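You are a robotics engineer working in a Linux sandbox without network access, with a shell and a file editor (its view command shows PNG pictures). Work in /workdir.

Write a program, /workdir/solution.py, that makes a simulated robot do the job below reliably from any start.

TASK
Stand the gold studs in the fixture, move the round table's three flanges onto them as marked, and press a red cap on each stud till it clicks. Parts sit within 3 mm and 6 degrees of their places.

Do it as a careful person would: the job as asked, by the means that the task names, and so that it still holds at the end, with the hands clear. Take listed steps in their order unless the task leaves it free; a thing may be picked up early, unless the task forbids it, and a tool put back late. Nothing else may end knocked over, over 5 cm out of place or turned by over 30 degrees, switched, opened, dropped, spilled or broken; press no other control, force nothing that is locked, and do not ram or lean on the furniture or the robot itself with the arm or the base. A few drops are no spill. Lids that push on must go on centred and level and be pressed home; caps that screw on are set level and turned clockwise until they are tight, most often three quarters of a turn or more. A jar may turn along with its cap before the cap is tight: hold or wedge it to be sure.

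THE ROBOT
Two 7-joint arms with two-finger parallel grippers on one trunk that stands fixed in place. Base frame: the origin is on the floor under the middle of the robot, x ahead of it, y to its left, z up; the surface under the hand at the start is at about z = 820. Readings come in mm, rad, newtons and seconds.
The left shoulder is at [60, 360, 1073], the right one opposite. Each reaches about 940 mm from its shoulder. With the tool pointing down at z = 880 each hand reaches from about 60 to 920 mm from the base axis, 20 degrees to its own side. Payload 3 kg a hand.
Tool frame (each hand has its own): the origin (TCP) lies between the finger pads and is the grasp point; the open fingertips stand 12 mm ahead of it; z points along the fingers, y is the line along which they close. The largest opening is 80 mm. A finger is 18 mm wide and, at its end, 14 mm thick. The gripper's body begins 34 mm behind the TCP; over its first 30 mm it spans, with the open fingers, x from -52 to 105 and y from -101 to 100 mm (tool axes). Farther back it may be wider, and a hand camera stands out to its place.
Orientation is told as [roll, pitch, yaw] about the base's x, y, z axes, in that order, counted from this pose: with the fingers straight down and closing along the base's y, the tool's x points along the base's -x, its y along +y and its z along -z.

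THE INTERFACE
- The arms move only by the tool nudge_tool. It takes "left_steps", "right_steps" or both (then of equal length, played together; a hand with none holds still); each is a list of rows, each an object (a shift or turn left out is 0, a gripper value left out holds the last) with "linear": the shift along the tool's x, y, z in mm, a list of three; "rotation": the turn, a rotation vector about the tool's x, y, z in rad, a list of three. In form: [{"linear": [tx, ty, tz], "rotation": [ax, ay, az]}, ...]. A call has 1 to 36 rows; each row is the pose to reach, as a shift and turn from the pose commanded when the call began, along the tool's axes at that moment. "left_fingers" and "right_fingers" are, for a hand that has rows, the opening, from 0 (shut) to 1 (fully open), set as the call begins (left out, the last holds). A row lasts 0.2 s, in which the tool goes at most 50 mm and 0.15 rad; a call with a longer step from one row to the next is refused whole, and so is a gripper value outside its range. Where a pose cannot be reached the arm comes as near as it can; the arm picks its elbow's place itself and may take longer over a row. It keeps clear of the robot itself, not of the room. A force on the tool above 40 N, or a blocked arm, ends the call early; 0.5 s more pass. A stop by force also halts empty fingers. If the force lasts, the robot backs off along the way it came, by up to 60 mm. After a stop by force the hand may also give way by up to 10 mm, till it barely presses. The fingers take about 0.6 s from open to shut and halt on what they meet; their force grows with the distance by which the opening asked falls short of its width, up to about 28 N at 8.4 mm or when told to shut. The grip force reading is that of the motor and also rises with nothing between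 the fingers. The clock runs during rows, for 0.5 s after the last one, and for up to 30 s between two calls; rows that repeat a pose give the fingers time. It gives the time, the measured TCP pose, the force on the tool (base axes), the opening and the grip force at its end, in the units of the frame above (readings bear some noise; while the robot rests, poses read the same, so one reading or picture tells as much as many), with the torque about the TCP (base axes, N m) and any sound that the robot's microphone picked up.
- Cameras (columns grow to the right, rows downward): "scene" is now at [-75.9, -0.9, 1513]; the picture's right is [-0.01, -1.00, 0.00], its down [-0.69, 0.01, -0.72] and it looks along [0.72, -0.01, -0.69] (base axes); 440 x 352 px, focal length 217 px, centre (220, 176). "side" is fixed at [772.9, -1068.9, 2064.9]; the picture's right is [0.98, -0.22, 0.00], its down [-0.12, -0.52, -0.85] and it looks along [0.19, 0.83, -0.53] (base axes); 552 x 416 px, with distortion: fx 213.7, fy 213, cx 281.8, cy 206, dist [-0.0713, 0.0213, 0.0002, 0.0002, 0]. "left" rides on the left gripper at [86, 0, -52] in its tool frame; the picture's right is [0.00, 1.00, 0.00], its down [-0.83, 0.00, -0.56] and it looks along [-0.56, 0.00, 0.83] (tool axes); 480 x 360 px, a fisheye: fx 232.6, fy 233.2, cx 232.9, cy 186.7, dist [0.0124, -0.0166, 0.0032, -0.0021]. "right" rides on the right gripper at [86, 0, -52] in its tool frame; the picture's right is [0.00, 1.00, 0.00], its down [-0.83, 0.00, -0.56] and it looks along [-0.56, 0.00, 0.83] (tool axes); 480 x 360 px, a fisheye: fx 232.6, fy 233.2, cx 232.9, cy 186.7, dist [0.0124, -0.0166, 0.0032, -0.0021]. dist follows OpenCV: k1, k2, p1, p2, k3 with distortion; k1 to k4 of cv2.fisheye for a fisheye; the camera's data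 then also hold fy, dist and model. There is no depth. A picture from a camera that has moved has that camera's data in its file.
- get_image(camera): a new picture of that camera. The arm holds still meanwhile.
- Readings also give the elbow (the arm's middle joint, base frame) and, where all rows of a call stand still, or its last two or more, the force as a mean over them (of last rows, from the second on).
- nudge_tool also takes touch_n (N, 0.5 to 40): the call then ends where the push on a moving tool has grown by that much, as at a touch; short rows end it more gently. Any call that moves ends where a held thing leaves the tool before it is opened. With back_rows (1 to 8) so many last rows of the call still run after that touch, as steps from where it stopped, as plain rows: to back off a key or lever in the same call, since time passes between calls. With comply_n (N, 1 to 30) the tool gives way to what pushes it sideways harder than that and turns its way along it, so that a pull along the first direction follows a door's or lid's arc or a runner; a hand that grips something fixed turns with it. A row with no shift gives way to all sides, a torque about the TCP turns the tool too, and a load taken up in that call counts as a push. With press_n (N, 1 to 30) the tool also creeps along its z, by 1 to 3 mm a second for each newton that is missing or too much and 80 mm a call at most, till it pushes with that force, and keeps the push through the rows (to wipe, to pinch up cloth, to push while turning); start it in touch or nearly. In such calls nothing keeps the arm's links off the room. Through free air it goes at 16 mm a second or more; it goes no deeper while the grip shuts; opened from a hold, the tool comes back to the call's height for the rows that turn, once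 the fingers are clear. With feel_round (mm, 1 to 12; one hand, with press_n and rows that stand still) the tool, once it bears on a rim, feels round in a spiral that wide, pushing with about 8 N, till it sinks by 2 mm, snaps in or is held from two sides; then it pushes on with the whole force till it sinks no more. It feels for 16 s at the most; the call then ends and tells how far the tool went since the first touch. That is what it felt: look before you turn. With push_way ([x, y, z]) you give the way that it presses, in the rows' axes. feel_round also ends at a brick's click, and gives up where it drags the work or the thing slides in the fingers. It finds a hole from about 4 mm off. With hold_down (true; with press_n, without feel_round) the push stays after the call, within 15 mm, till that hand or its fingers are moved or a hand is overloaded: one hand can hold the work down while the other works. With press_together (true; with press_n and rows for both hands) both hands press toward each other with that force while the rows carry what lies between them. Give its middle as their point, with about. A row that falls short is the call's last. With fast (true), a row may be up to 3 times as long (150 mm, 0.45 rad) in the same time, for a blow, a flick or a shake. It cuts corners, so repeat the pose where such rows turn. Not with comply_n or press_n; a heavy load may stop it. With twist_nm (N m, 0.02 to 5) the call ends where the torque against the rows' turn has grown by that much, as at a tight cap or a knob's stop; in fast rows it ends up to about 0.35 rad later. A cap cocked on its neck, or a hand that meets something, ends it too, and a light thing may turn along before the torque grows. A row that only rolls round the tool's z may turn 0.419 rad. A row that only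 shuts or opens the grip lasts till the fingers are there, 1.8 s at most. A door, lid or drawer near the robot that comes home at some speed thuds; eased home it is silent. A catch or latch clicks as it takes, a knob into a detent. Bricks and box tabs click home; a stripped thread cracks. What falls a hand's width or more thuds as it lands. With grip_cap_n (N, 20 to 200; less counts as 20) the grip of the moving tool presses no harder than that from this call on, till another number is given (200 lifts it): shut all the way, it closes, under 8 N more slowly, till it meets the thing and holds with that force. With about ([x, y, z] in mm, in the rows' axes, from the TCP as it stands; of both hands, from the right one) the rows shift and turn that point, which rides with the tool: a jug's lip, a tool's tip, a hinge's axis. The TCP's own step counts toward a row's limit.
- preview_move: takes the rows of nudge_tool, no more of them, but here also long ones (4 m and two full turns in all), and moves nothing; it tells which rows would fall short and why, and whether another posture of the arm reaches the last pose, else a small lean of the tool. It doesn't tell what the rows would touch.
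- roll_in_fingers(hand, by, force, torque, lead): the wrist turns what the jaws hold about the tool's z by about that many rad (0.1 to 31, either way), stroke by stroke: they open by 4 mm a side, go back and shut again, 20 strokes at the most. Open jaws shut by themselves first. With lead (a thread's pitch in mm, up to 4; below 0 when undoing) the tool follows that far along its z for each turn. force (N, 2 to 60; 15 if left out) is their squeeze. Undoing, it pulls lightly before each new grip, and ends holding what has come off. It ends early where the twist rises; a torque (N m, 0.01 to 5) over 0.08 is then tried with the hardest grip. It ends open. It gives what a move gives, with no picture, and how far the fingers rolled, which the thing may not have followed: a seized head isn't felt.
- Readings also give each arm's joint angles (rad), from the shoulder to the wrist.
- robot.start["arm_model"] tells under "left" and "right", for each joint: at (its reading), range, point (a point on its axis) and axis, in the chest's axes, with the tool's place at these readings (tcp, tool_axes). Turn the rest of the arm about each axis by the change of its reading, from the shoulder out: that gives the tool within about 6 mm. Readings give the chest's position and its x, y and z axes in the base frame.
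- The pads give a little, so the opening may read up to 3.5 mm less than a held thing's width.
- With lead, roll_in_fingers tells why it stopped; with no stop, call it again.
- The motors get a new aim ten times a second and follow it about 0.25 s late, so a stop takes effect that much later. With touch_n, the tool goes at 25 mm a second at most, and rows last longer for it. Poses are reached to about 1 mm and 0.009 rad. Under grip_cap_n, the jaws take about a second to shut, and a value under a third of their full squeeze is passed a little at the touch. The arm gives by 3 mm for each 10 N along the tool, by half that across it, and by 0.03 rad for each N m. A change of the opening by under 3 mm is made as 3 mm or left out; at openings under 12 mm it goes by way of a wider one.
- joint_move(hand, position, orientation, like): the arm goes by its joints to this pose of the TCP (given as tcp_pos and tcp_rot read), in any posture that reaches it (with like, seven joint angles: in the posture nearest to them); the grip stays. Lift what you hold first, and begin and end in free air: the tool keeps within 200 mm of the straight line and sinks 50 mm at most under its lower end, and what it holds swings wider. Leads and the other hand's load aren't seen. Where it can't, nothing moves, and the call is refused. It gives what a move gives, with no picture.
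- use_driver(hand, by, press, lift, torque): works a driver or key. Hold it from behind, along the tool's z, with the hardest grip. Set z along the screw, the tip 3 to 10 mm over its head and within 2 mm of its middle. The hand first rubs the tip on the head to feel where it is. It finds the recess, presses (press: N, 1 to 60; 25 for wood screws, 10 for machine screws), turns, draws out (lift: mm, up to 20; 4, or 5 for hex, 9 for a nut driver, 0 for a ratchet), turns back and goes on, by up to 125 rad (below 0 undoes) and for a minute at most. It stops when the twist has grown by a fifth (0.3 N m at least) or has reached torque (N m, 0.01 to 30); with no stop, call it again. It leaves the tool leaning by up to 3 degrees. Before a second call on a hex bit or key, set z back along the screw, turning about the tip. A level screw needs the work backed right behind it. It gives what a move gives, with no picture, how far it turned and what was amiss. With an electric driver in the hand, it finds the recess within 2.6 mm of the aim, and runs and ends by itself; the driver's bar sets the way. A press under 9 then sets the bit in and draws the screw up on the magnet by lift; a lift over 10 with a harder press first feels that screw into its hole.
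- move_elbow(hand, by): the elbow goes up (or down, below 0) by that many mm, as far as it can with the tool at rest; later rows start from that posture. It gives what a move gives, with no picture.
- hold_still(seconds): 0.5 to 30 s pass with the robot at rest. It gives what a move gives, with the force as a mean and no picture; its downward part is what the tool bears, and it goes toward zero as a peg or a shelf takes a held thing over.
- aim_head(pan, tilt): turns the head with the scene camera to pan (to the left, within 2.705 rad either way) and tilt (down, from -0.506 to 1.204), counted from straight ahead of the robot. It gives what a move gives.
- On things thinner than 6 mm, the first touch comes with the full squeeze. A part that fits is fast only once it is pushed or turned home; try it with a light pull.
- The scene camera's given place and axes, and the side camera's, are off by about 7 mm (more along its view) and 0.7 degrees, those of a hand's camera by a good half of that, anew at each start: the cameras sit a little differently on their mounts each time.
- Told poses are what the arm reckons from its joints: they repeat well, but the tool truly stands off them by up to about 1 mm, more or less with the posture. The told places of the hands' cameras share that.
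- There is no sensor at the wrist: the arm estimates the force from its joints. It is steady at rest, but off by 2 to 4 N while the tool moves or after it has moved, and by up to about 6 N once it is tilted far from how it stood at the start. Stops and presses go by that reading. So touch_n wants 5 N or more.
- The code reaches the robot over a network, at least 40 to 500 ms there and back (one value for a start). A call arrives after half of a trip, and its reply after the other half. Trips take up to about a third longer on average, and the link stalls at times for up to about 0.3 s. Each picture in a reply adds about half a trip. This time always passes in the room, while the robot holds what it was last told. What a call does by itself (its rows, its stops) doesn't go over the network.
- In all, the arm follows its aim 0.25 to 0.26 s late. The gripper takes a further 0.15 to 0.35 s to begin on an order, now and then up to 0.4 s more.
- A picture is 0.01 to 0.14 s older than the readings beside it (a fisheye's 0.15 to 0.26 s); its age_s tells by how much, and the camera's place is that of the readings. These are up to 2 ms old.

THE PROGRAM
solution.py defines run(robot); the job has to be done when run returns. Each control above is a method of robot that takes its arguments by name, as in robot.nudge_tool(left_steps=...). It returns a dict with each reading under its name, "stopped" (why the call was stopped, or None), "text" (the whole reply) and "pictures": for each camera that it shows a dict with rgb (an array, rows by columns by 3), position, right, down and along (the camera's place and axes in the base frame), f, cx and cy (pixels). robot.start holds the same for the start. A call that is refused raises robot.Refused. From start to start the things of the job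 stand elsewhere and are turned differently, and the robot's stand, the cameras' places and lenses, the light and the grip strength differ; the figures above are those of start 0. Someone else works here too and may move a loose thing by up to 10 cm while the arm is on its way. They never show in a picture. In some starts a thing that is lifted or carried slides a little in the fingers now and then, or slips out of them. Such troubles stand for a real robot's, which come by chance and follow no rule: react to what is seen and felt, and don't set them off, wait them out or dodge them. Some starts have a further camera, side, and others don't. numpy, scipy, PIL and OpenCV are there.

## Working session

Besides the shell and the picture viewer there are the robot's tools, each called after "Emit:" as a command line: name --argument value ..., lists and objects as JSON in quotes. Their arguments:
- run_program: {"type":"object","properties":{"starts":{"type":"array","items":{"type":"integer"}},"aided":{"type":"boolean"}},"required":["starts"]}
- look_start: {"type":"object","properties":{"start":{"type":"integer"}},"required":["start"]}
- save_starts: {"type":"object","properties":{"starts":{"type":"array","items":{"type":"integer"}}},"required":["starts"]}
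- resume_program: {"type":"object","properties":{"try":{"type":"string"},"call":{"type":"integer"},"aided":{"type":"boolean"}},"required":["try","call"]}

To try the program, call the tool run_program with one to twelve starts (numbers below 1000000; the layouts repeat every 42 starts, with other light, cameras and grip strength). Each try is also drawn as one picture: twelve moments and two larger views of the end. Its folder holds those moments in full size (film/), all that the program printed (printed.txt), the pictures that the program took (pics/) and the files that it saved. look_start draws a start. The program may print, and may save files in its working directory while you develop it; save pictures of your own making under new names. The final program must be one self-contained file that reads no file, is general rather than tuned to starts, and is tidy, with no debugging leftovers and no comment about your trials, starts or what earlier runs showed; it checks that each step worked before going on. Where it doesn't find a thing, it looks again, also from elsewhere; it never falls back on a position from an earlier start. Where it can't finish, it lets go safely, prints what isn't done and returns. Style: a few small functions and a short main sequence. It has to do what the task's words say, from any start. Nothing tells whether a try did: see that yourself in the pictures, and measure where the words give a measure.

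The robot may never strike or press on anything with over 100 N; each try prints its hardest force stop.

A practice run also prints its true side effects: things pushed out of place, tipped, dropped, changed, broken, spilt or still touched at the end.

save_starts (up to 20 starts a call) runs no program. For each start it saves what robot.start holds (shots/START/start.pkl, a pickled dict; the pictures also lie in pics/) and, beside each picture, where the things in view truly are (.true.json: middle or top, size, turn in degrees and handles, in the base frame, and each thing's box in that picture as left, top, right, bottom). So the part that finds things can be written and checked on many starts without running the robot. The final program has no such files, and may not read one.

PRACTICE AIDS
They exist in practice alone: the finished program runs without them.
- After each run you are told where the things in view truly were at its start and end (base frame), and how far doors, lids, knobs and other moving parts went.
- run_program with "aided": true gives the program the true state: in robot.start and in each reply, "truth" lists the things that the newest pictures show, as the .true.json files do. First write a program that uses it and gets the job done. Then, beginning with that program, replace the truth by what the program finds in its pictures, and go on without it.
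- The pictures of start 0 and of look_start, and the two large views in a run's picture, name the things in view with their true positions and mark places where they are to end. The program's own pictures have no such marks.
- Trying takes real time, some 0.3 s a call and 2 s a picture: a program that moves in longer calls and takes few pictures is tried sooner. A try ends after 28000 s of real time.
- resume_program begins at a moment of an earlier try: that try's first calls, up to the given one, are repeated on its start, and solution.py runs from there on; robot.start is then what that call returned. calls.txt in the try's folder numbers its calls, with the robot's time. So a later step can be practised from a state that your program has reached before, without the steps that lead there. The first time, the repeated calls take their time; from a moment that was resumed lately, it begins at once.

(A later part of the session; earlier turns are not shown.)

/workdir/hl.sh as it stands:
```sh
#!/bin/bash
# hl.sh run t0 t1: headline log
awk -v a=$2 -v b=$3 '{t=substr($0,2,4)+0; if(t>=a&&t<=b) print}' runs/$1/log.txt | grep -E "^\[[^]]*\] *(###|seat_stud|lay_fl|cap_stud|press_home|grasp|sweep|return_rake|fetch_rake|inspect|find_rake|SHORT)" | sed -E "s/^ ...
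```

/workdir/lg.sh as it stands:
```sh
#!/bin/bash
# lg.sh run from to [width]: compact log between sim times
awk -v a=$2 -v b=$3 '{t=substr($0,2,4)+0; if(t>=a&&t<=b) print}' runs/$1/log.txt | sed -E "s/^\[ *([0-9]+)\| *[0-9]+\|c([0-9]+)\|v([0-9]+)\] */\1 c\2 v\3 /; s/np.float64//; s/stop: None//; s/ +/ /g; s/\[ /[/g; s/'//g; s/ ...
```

```bash
cd /workdir && ./lg.sh 038_start313 1715 1800 200; echo; ./hl.sh 038_start308 900 1420 150; ./lg.sh 038_start332 560 580 300 | tail -5
```

```text
1729 c1010 v144 review 6 lacking [] cap[-430.2 -344.1 832. 479.8 0. ] cap[-383.1 -259.6 832. 0.6 0. ] stud[-239.5 196. 851.8 -90.2 0.7] stud[-240.3 104. 850.4 -0.1 0. ] stud[-239.8 71. 851. -59.8 -0.4
1729 c1010 v144 lay_flange brass[-364.4 253.6 823. 133. 0. ] 
1735 c1013 v144 nudge l {f: (0.4)} @ [-385.5 234.8 920.5] F [0.6 -0.6 1.2] w 31.9 
1737 c1016 v145 confirm brass[-363.8 253.2 823. 132.2 0. ] sup 0.90 0.89 err [1.8 0.3 0. ] tyaw -48.0 tilt 0
1737 c1016 v145 grasp left brass[-363.8 253.2 823. 132.2 0. ] [382.6 559.9 833.8 -47. 0. 0. ] 17.0 
1741 c1017 v145 nudge l {touch_n: 7} @ [-384.6 234.3 833.5] F [0.9 0.2 0.8] w 31.9 
1742 c1018 v145 nudge l {f: 0.0} @ [-384.6 234.3 833.6] F [1.7 0.6 0.6] w 16.7 
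1745 c1021 v146 examine brass[-363.6 252.6 865.8 130.3 -1.1] grip [-1. 26.3 10.5 177.4 -0.4 0. ] err [1. -1.3 -0.2] tyaw -48.0 tilt 1
1751 c1024 v146 nudge l {touch_n: 6} @ [-266.2 150. 878.5] F [1.8 0.6 0.1] w 16.7 stop: stopped in row 6 (left hand): the force on the tool changed by as much 
1753 c1025 v146 nudge l {touch_n: 6} @ [-265.7 149.8 877.7] F [0.9 0.8 0. ] w 16.7 stop: stopped in row 3 (left hand): the force on the tool changed by as much 
1754 c1026 v146 ### Setback: the brass flange does not go over its studs
1754 c1026 v146 recover 
1755 c1027 v146 set_aside left 
1768 c1031 v146 nudge l {touch_n: 6} @ [-404. 335.3 834.1] F [0.8 -0.2 0.4] w 16.7 stop: stopped in row 13 (left hand): the force on the tool changed by as muc 
1769 c1032 v146 nudge l {f: 0.4} @ [-403.9 335.4 834.2] F [0.8 -0.1 2.4] w 31.7 
1772 c1035 v147 confirm brass[-431. 335.5 823. 269.1 0. ] sup 0.89 0.96 err [0.7 0.7 0. ] tyaw 89.0 tilt 0
1773 c1036 v147 look_round [362.7 660.5 840. ] 
1783 c1044 v149 review 2 lacking [] stud[-239.5 196. 851.8 -90.2 0.7] stud[-240.3 104. 850.4 -0.1 0. ] stud[-239.8 71. 851. -59.8 -0.4] brass[-430.9 335.5 823. 268.3 0. ]
1783 c1044 v149 inspect 

925 c457 v69 grasp right stud[-74 -296 827 105 -97 ] [743 -221 837 187 -6 0 ] 40 
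962 c474 v71 grasp right stud[-341 -609 827 66 -97 ] [470 -543 836 67 -30 0 ] 10 
993 c490 v73 grasp right cap[-96 -295 827 101 -90 ] [724 -219 836 11 12 0 ] 26 
1037 c511 v76 grasp right cap[-391 -588 827 270 -90 ] [423 -513 835 90 -12 0 ] 14 
1076 c529 v78 grasp right cap[-339 -631 827 89 -90 ] [475 -562 836 88 -30 0 ] 14 
1112 c545 v80 sweep right [-131 -203 844 50 0 0 ] [-125 -192 844 50 0 0 ] rise 10 grip 
1156 c574 v86 sweep right [-131 -202 844 50 0 0 ] [-125 -192 844 50 0 0 ] rise 10 grip 
1205 c606 v92 grasp left cap[-158 -166 827 149 -90 ] [660 -83 837 -112 6 0 ] 26 
1213 c609 v92 ### Setback: the hand met something on its way to a cap
1245 c626 v95 sweep right [-125 -201 844 50 0 0 ] [-113 -181 844 50 0 0 ] rise 10 grip 
1279 c645 v98 grasp left cap[-147 -148 827 149 -90 ] [667 -73 837 -127 6 0 ] 26 
1323 c666 v101 grasp left cap[-385 113 827 215 -90 ] [433 191 836 -143 -30 0 ] 14 
1347 c677 v102 return_rake 
1363 c685 v103 grasp right rake[-341 -81 823 296 0 ] [494 -47 844 -17 0 0 ] 10 
1389 c696 v104 seat_stud stud[-429 -148 838 -30 0 ] 
1406 c704 v105 grasp left stud[-429 -148 838 -30 0 ] [385 -74 847 -0 0 0 ] 10 
578 c379 v60 find_again cap[-91.4 -199.8 827. 22.3 -90. ] [838. 100.6 842.5 -135. 16. 0. ] [832.5 115.6 842.5 -135. 16. 0. ] 
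578 c379 v60 look_round [818.6 140.7 827. ] 
580 c381 v60 SHORT left at [830.3 111.8 900. -114.1 9.6 0. ] goal [808.1 146.8 955.1 -30. -15. 0. ] rows 15 from [836.7 104.1 891.1 -128. 13.7 0. ] joints [0.21, 1.32, 0.57, 0.46, -0.73, 1.44, -1.52] time_s: 579.5
580 c381 v60 ### Setback: the left hand did not get there (out of reach)
580 c381 v60 recover 
```

```bash
cd /workdir && ls && wc -l src/*
```

```text
all_truth.json
ba.py
base.py
build.py
cam.py
centres.json
dev.py
ed.py
gs.sh
hl.sh
lg.sh
lib.py
mont.py
mount0.pkl
mounts.pkl
off.py
ol.py
orth.py
orth2.py
pics
runs
shots
sim0.py
solution.py
src
src_032
src_034
src_035
src_036
src_037
src_038
st.py
start0
t1.py
t_ba.py
t_cal.py
t_cap.py
t_cfg.py
t_chaos.py
t_det.py
t_drop.py
t_fine.py
t_fl.py
t_flg.py
t_fs.py
t_gather.py
t_gr.py
t_grasp.py
t_hist.py
t_lab.py
t_map.py
t_map2.py
t_map3.py
t_probe.py
t_pt.py
t_put.py
t_rev.py
t_rk.py
t_rk2.py
t_rt.py
t_sheet.py
t_show.py
t_sl.py
t_spot.py
t_st.py
t_stats.py
t_survey.py
t_x.py
t_y.py
up.py
v
wire.py
  169 src/a_geom.py
  134 src/b_arm.py
  128 src/c_view.py
  120 src/d_station.py
  223 src/e_parts.py
  100 src/f_cell.py
  193 src/g_look.py
  181 src/h_grip.py
   82 src/i_put.py
  255 src/j_rake.py
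  239 src/k_job.py
 1824 total
```

```bash
cd /workdir && cat src/a_geom.py src/b_arm.py src/c_view.py
```

```text
"""Studded flanges: stand the studs in the fixture, lay the flanges on them, cap the studs.

Lengths are in mm, angles in degrees. A hand's pose is [x, y, z, yaw, pitch, roll]: at pitch 0 the fingers point down
and the hand's camera looks along the yaw; a positive pitch lifts the camera. The hands never roll, only parts do.
"""
from contextlib import ExitStack, contextmanager, suppress
from itertools import chain, islice, permutations, product

import cv2
import numpy as np
from numpy.linalg import norm
from scipy.spatial.transform import Rotation

BENCH, BAR_TOP, TABLE_TOP, TABLE_RADIUS = 820.0, 836.0, 888.0, 190.0
UP = np.array([0.0, 0.0, 1.0])
CAMERA = np.array([86.4, 0.0, -51.65])
CAMERA_AXES = np.array([[0, 1, 0], [-0.8268, 0, -0.5625], [-0.5625, 0, 0.8268]])


class Trouble(Exception):
    """A step has not worked."""


# ---------------------------------------------------------------- geometry

def wrap(angle):
    return (angle + 180) % 360 - 180


def unit(vectors):
    return vectors / np.maximum(norm(vectors, axis=-1, keepdims=True), 1e-9)


def heading(yaw):
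    yaw = np.radians(yaw)
    return np.stack([np.cos(yaw), np.sin(yaw), np.zeros_like(yaw)], -1)


def bearing(vector):
    return np.degrees(np.arctan2(vector[..., 1], vector[..., 0]))


def spin(yaw):
    return np.stack([heading(yaw), heading(yaw + 90), UP], -1)


def pose_at(point, yaw, pitch=0.0, roll=0.0):
    """One pose, or many."""
    return np.stack(np.broadcast_arrays(*np.asarray(point, float).T, yaw, pitch, roll), -1)


def shifted(pose, shift):
    return pose + pose_at(shift, 0)


def tool_axes(poses):
    """The tool's x, y and z axes, as columns."""
    ahead, left = heading(poses[..., 3]), heading(poses[..., 3] + 90)
    pitch, roll = np.radians(poses[..., 4:5]), np.radians(poses[..., 5:6])
    down = -UP * np.cos(pitch) - ahead * np.sin(pitch)
    return np.stack([UP * np.sin(pitch) - ahead * np.cos(pitch), left * np.cos(roll) + down * np.sin(roll),
                     down * np.cos(roll) - left * np.sin(roll)], -1)


def placed(points, poses):
    """Points that ride with the tool, in the base frame, for one pose or many."""
    return points @ np.swapaxes(tool_axes(poses), -1, -2) + poses[..., None, :3]


def between(start, end, step, turn):
    """Evenly spaced poses after start, up to end."""
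    count = max(norm(end[:3] - start[:3]) / step, norm(end[3:] - start[3:]) / turn, 1)
    return np.linspace(start, end, int(np.ceil(count)) + 1)[1:]


def block(x0, x1, y0, y1, top, bottom=700):
    """An upright prism: middle x and y, half sizes, yaw, rounding, bottom, top."""
    return [(x0 + x1) / 2, (y0 + y1) / 2, (x1 - x0) / 2, (y1 - y0) / 2, 0, 0, bottom, top]


def post(x, y, radius, top, bottom=700):
    return [x, y, 0, 0, 0, radius, bottom, top]


def gap(points, prisms, within=30):
    """The distance from each point to the nearest prism: negative inside, and at most `within`."""
    shape, points = points.shape[:-1], points.reshape(-1, 3).astype(np.float32)
    nearest = np.full(len(points), within, np.float32)
    x, y, z = np.ascontiguousarray(points.T)
    low, high = points.min(0, initial=1e4) - within, points.max(0, initial=-1e4) + within
    for px, py, hx, hy, yaw, radius, bottom, top in np.asarray(prisms, np.float32):
        cos, sin = np.cos(np.radians(yaw)), np.sin(np.radians(yaw))
        wide, deep = abs(cos) * hx + abs(sin) * hy + radius, abs(sin) * hx + abs(cos) * hy + radius
        if top < low[2] or px + wide < low[0] or px - wide > high[0] or py + deep < low[1] or py - deep > high[1]:
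            continue
        near = np.flatnonzero((z < top + within) & (abs(x - px) < wide + within) & (abs(y - py) < deep + within))
        dx, dy = x[near] - px, y[near] - py
        u, v = abs(dx * cos + dy * sin) - hx, abs(dy * cos - dx * sin) - hy
        side = np.hypot(np.maximum(u, 0), np.maximum(v, 0)) + np.minimum(np.maximum(u, v), 0) - radius
        over = np.maximum(bottom - z[near], z[near] - top)
        distance = np.hypot(np.maximum(side, 0), np.maximum(over, 0)) + np.minimum(np.maximum(side, over), 0)
        nearest[near] = np.minimum(nearest[near], distance)
    return nearest.reshape(shape)


def widened(prisms, margin):
    """Prisms that are wider by the margin; one below zero also makes them lower."""
    return prisms + [0, 0, 0, 0, 0, margin, 0, min(margin, 0)]


def combinations(*choices):
    """Every combination of the choices, as one array for each of them."""
    return [grid.ravel() for grid in np.meshgrid(*choices, indexing="ij")]


def box_skin(xs, ys, zs, spacing):
    """Points all over a box."""
    grid = np.array(list(product(*(np.linspace(a, b, int(np.ceil((b - a) / spacing)) + 1) for a, b in (xs, ys, zs)))))
    return grid[((grid == grid.min(0)) | (grid == grid.max(0))).any(1)]


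def ring(radius, count=24):
    return radius * heading(np.arange(count) * 360 / count)


def finger_skin():
    """The finger on the +y side, with the hand shut."""
    slices = []
    for z in (12.5, 8, 3, -3, -8, -13, -18, -23, -29):
        half = np.interp(-z, [3, 29], [9, 10.5])
        slices.append(box_skin((-half, half), (0, np.interp(-z, [3, 23], [14, 25])), (z, z), 6.5))
    return np.vstack(slices)


FINGER = finger_skin()
HAND_BODY = np.vstack([
    *(box_skin((-x, x), (-y, y), (z, z), spacing) for x, y, z, spacing in (
        (16.5, 60, -34, 11), (14, 86, -34, 10), (10, 101, -36, 10), (17, 101, -39, 17), (19.5, 102, -45, 13))),
    *(box_skin((x, x), (-102, 102), (-100, -58), 15) for x in (-28, 28)), box_skin((-52, -30), (-14, 14), (-75, -45.5), 11),
    box_skin((30, 70), (-12, 12), (-80, -58), 14), box_skin((76, 106), (-16, 16), (-85, -48), 12.5),
    ring(48) - 110 * UP, ring(55) - 150 * UP])


def hand_skin(opening):
    finger = FINGER + [0, opening / 2, 0]
    return np.vstack([finger, finger * [1, -1, 1], HAND_BODY])


def room(skin, poses, prisms, within=8):
    """For each pose: how far the skin keeps from the prisms."""
    return gap(placed(skin, poses), prisms, within).min(-1, initial=within)


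def clear(skin, poses, prisms, margin=1.0):
    """Which of the poses keep the skin farther than the margin from the prisms."""
    free = np.ones(len(poses), bool)
    for some in (skin[::29], skin[3::6], skin):
        if free.any():
            free[free] = room(some, poses[free], prisms, margin + 1) > margin
    return free


def distinct(path):
    return path[:1] + [b for a, b in zip(path, path[1:]) if norm(a - b) > 0.1]


def trace(path, step=6.0, turn=4.0):
    """Poses close together along a path, without its first one."""
    return np.vstack([between(a, b, step, turn) for a, b in zip(path, path[1:])])


# ---------------------------------------------------------------- arms

class Arm:
    """One arm with its hand and camera."""

    def __init__(self, robot, side):
        self.robot, self.side, self.sign = robot, side, 1 if side == "left" else -1
        self.shoulder = np.array([60.0, 360.0 * self.sign, 1073.0])
        self.rest = pose_at([400, 480 * self.sign, 1080], 0)
        self.mount, self.bias, self.casts = np.zeros(6), np.zeros(3), []
        self.opening, self.held, self.grip = 80.0, None, None
        self.note(robot.start, self.rest)

    @property
    def parked(self):
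        return self.at(self.rest)

    def note(self, reply, expected):
        """Takes the readings; the yaw is counted on, so that it tells how far the wrist is wound."""
        self.axes = Rotation.from_euler("xyz", reply[self.side + "_tcp_rot"]).as_matrix() * [-1, 1, -1]
        yaw = expected[3] + wrap(bearing(self.axes[:, 1]) - 90 - expected[3])
        pitch = np.degrees(np.arctan2(self.axes[2, 0], -self.axes[2, 2]))
        self.pose = pose_at(reply[self.side + "_tcp_pos"] + self.bias, yaw, pitch)
        self.width = reply[self.side + "_grip_width"]
        return reply

    def rows(self, poses):
        turns = Rotation.from_matrix(self.axes.T @ tool_axes(poses)).as_rotvec()
        for before, turn in zip(turns, turns[1:]):
            if norm(turn - before) > np.pi:
                turn -= 2 * np.pi * unit(turn)
        shifts = (poses[:, :3] - self.pose[:3]) @ self.axes
        return {self.side + "_steps": [{"linear": s.tolist(), "rotation": t.tolist()} for s, t in zip(shifts, turns)]}

    def nudge(self, poses, **options):
        reply = self.robot.nudge_tool(**self.rows(poses), **options)
        return self.note(reply, (self.pose + poses[-1]) / 2)

    def check_load(self):
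        """Keeps track of what the hand holds; raises Trouble if that is gone."""
        if self.held:
            self.held.pose = self.carried(self.pose)
            if self.width < 4:
                raise Trouble(f"a {self.held.kind} has slipped out")

    def at(self, pose):
        return norm(self.pose[:3] - pose[:3]) < 4 and norm(self.pose[3:] - pose[3:]) < 2.5

    def move(self, *goals):
        """Goes straight from goal to goal; raises Trouble if it is stopped, falls short or loses what it holds."""
        poses = trace([self.pose, *np.repeat(goals, 2, 0)[:-1]], 26 if self.held and self.held.kind not in FLANGES else 45, 7.5)
        for some in np.array_split(poses, len(poses) // 23 + 1):
            stopped = self.nudge(some)["stopped"]
            self.check_load()
            if not stopped and not self.at(some[-1]) and norm(self.pose - some[-1]) < 25:
                stopped = self.nudge(between(self.pose, some[-1], 5, 2))["stopped"]
            if stopped or not self.at(some[-1]):
                raise Trouble(f"the {self.side} hand did not get there ({stopped or 'out of reach'})")

    def feel(self, goal, step=4.0, force=7):
        """Goes slowly toward the goal, and tries again after an early touch; tells whether it was held up."""
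        for _ in range(2):
            self.nudge(between(self.pose, goal, max(step, norm(goal[:3] - self.pose[:3]) / 35), 3), touch_n=force)
            self.check_load()
            if norm(goal[:3] - self.pose[:3]) < 7:
                return False
        return True

    @contextmanager
    def visit(self, goal, **options):
        """Feels its way to the goal, and in the end comes back the same way, whatever has happened."""
        start = self.pose
        try:
            yield self.feel(goal, **options)
        finally:
            for _ in range(2):
                if not self.nudge(between(self.pose, start, 12, 5))["stopped"]:
                    break
        self.check_load()

    def press(self, force, rows=4, **options):
        return self.nudge(np.tile(self.pose, (rows, 1)), press_n=force, **options)

    def fingers(self, opening):
        self.opening = opening
        if self.nudge(self.pose[None], **{self.side + "_fingers": opening / 80})["stopped"]:
            self.nudge(shifted(self.pose, 0.7 * UP)[None], **{self.side + "_fingers": opening / 80})

    def look(self):
        self.note(self.robot.hold_still(seconds=0.5), self.pose)
        return View(self.robot.get_image(camera=self.side)["pictures"][self.side], self)

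    def can_follow(self, path):
        try:
            return "every row is in reach" in self.robot.preview_move(**self.rows(trace([self.pose, *path], 200, 25)))["text"]
        except self.robot.Refused:
            return False

    def wound(self, poses):
        """The same poses, with each yaw counted from the middle of the wrist's range."""
        middle = bearing(poses[..., :3] - self.shoulder) - 45 * self.sign
        return pose_at(poses[..., :3], middle + wrap(poses[..., 3] - middle), poses[..., 4])

    def strain(self, poses):
        """How awkward poses are for this arm: 0 is easy, and from 100 on they are out of reach."""
        tool = tool_axes(poses)[..., 2]
        hub = poses[..., :3] - 207 * tool - self.shoulder
        outward = heading(bearing(hub))
        forward = np.sum(tool * outward, -1)
        wrist = hub - 88 * unit(outward - tool * forward[..., None])
        reach = norm(wrist, axis=-1)
        forearm = np.arcsin(wrist[..., 2] / reach) - np.arccos(np.minimum((reach ** 2 + 47624) / (785.6 * reach), 1))
        bend = np.degrees(forearm - np.arctan2(tool[..., 2], forward)) - 12
        twist = wrap(self.sign * (poses[..., 3] - bearing(hub)) + 45)
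        excess = np.maximum([reach - 670, 340 - reach, 15 - bend, abs(twist) - 130, -self.sign * hub[..., 1] - 590], 0)
        return np.tensordot([2, 1, 2, 3, 1.5], excess, 1)

    def take(self, part):
        """Notes how the part sits in the hand."""
        offset = (part.centre - self.pose[:3]) @ self.axes * [1, part.flat, 1]
        self.held, part.pressed, self.grip = part, False, pose_at(offset, *(part.pose[3:] - self.pose[3:]))

    def carried(self, poses):
        """The held part's poses for poses of the hand."""
        yaw, pitch, roll = (poses[..., 3:] + self.grip[3:]).T
        return pose_at(placed(self.grip[None, :3], poses)[..., 0, :], yaw, wrap(pitch), roll)

    def load(self):
        """Points on what the hand holds, in the tool's frame."""
        if not self.held:
            return np.zeros((0, 3))
        return (placed(SKINS[self.held.kind], self.carried(self.pose)) - self.pose[:3]) @ tool_axes(self.pose)


# ---------------------------------------------------------------- pictures

def colour_map(rgb, grey, colour):
    """How much each pixel has of a colour."""
    smooth = cv2.GaussianBlur((rgb / grey).astype(np.float32), (0, 0), 0.6)
    if colour in ("light", "dark"):
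        return smooth.mean(2) * (1 if colour == "light" else -1)
    red, green, blue = np.moveaxis(smooth, 2, 0) / (smooth.max(2) + 0.35)
    warm, yellow = red - green, green - blue
    if colour == "steel":
        return np.clip(14 * (blue - red), -0.7, 1.3)
    return np.clip({"gold": np.minimum(3.5 * yellow + 7 * np.minimum(warm, 0), 5.5 * yellow - 4 * warm),
                    "red": 2.4 * warm - 5 * abs(yellow),
                    "warm": 3.2 * (red - blue),
                    "ruddy": warm / np.maximum(red - blue, 0.1),
                    "green": 5 * (green - np.maximum(red, blue)),
                    "blue": 3.5 * (blue - red)}[colour], 0, 1)


def first_hits(eye, rays, prisms):
    """How far each ray goes before it meets a prism; these are plain blocks and posts."""
    depth = np.full(len(rays), 3000, np.float32)
    for x, y, half_x, half_y, yaw, radius, bottom, top in prisms:
        start = ((eye - [x, y, (bottom + top) / 2]) @ spin(yaw)).astype(np.float32)
        way = (rays @ spin(yaw) + 1e-7).T.astype(np.float32)
        middle = -start[:, None] / way
        half = np.float32([[half_x + radius], [half_y + radius], [(top - bottom) / 2]]) / abs(way)
        if radius:
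            level = way[0] ** 2 + way[1] ** 2
            middle[0] = -(start[:2] @ way[:2]) / level
            half[0] = np.sqrt(np.maximum(middle[0] ** 2 - (start[:2] @ start[:2] - radius ** 2) / level, 0))
        enters, leaves = (middle - half).max(0), (middle + half).min(0)
        depth = np.where((0 < enters) & (enters < leaves), np.minimum(depth, enters), depth)
    return depth


class View:
    """A picture from a hand's fisheye camera."""

    def __init__(self, picture, arm):
        self.tcp, self.tool, self.width = arm.pose[:3], arm.axes, arm.width
        self.focal, self.middle = np.array([picture["f"], picture["fy"]]), np.array([picture["cx"], picture["cy"]])
        self.lens = np.r_[picture["dist"][::-1], 1]
        self.rgb, self.depth, self.prisms, self.maps = picture["rgb"], None, None, {}
        self.remount(arm.mount)
        grey = np.median(cv2.blur(self.rgb.astype(np.float32), (2, 2))[self.free], 0)
        arm.casts.append(grey / grey.mean())
        usual = np.median(arm.casts, 0)
        self.grey = grey.mean() * np.clip(arm.casts[-1], usual - 0.02, usual + 0.02)

    def remount(self, mount):
        """Corrects the camera's nominal place by a shift and a turn in its own axes."""
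        self.eye = self.tcp + self.tool @ (CAMERA + mount[:3] @ CAMERA_AXES)
        self.axes = Rotation.from_rotvec(mount[3:]).as_matrix().T @ CAMERA_AXES @ self.tool.T
        free = np.zeros(self.rgb.shape[:2], np.uint8)
        cv2.circle(free, tuple(map(int, self.middle)), int(1.06 * self.focal[0]), 1, -1)
        finger, levels = FINGER + [0, self.width / 2, 0], np.unique(FINGER[:, 2])
        for piece, pair in product((finger, finger * [1, -1, 1]), zip(levels, levels[1:])):
            self.cover(free, piece[np.isin(piece[:, 2], pair)] @ self.tool.T + self.tcp)
        palm = self.project(box_skin((21, 21), (-150, 150), (-37, -37), 10) @ self.tool.T + self.tcp)
        cv2.fillPoly(free, [np.vstack([palm, palm[::-1] + [0, 200]]).astype(np.int32)], 0)
        self.free = cv2.erode(free, np.ones((3, 3), np.uint8), borderValue=0) > 0

    def furnish(self, prisms):
        """Works out how far each pixel sees; it is 0 where the hand or the lens's rim is in the way."""
        height, width = self.free.shape
        pixels = np.mgrid[0.5:height:2, 0.5:width:2][::-1].reshape(2, -1).T
        depth = first_hits(self.eye, self.rays(pixels), prisms).reshape(height // 2, width // 2)
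        self.depth, self.prisms = cv2.resize(depth, (width, height)) * self.free, prisms
        return self

    def cover(self, mask, points, value=0):
        cv2.fillConvexPoly(mask, cv2.convexHull(self.project(points).round().astype(np.int32)), value)

    def project(self, points):
        local = (points - self.eye) @ self.axes.T
        aside = np.maximum(np.hypot(local[..., 0], local[..., 1]), 1e-9)
        angle = np.minimum(np.arctan2(aside, local[..., 2]), 1.5)
        return self.middle + self.focal * local[..., :2] * (angle * np.polyval(self.lens, angle ** 2) / aside)[..., None]

    def rays(self, pixels):
        flat = (pixels - self.middle) / self.focal
        angle = bent = np.minimum(norm(flat, axis=-1, keepdims=True), 1.5)
        for _ in range(5):
            angle = bent / np.polyval(self.lens, angle ** 2)
        return np.concatenate([unit(flat) * np.sin(angle), np.cos(angle)], -1) @ self.axes

    def map(self, colour):
        if colour not in self.maps:
            self.maps[colour] = colour_map(self.rgb, self.grey, colour)
        return self.maps[colour]

    def sample(self, colour, points, hiding=True):
        """The colour at points in space; not a number where they are hidden."""
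        pixels = self.project(points).reshape(len(points), -1, 2).astype(np.float32)
        values = cv2.remap(self.map(colour), pixels, None, cv2.INTER_LINEAR, borderValue=np.nan)
        if hiding:
            depth = cv2.remap(self.depth, pixels, None, cv2.INTER_NEAREST)
            values[norm(points - self.eye, axis=-1).reshape(depth.shape) > depth + 7] = np.nan
        return values.reshape(points.shape[:-1])

    def edge_shifts(self, colour, points, normals, reach):
        """For outline points: how many pixels along their normals the colour falls most steeply, and by how much."""
        pixel = norm(points - self.eye, axis=1) / self.focal[0]
        steps = np.arange(-reach - 1.5, reach + 1.6, 0.5)
        profile = self.sample(colour, points[:, None] + (pixel[:, None] * steps)[..., None] * normals[:, None], False)
        falls = np.nan_to_num(profile[:, :-4] - profile[:, 4:])
        best = 1 + np.argmax(falls[:, 1:-1] * (1 - 0.4 * (steps[3:-3] / reach) ** 2), 1)
        before, fall, after = (falls[np.arange(len(best)), best + k] for k in (-1, 0, 1))
        fraction = np.clip((after - before) / (2 * np.maximum(2 * fall - before - after, 1e-6)), -1, 1)
        return steps[best + 2] + 0.5 * fraction, fall

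    def blobs(self, colour, parts):
        """The patches of a colour that the parts do not explain: where each one's ray ends, and its area in mm²."""
        unexplained = np.ones(self.free.shape, np.uint8)
        for part in sorted(parts, key=lambda part: not part.flat):
            if not part.flat or (part.shade([self], colour, flange_outline(-5)) > 0.3).any():
                self.cover(unexplained, part.points())
            if part.flat:
                self.cover(unexplained, placed(ring(20), part.pose), 1)
        mask = (self.map(colour) > 0.6) & (0 < self.depth) & (self.depth < 450)
        _, _, sizes, middles = cv2.connectedComponentsWithStats(mask & cv2.erode(unexplained, np.ones((5, 5), np.uint8)))
        for size, (u, v) in zip(sizes[1:, cv2.CC_STAT_AREA], middles[1:]):
            depth = self.depth[round(v), round(u)]
            if size > 10 and depth > 0:
                yield self.eye + depth * self.rays(np.array([u, v])), size * (depth / self.focal[0]) ** 2
```

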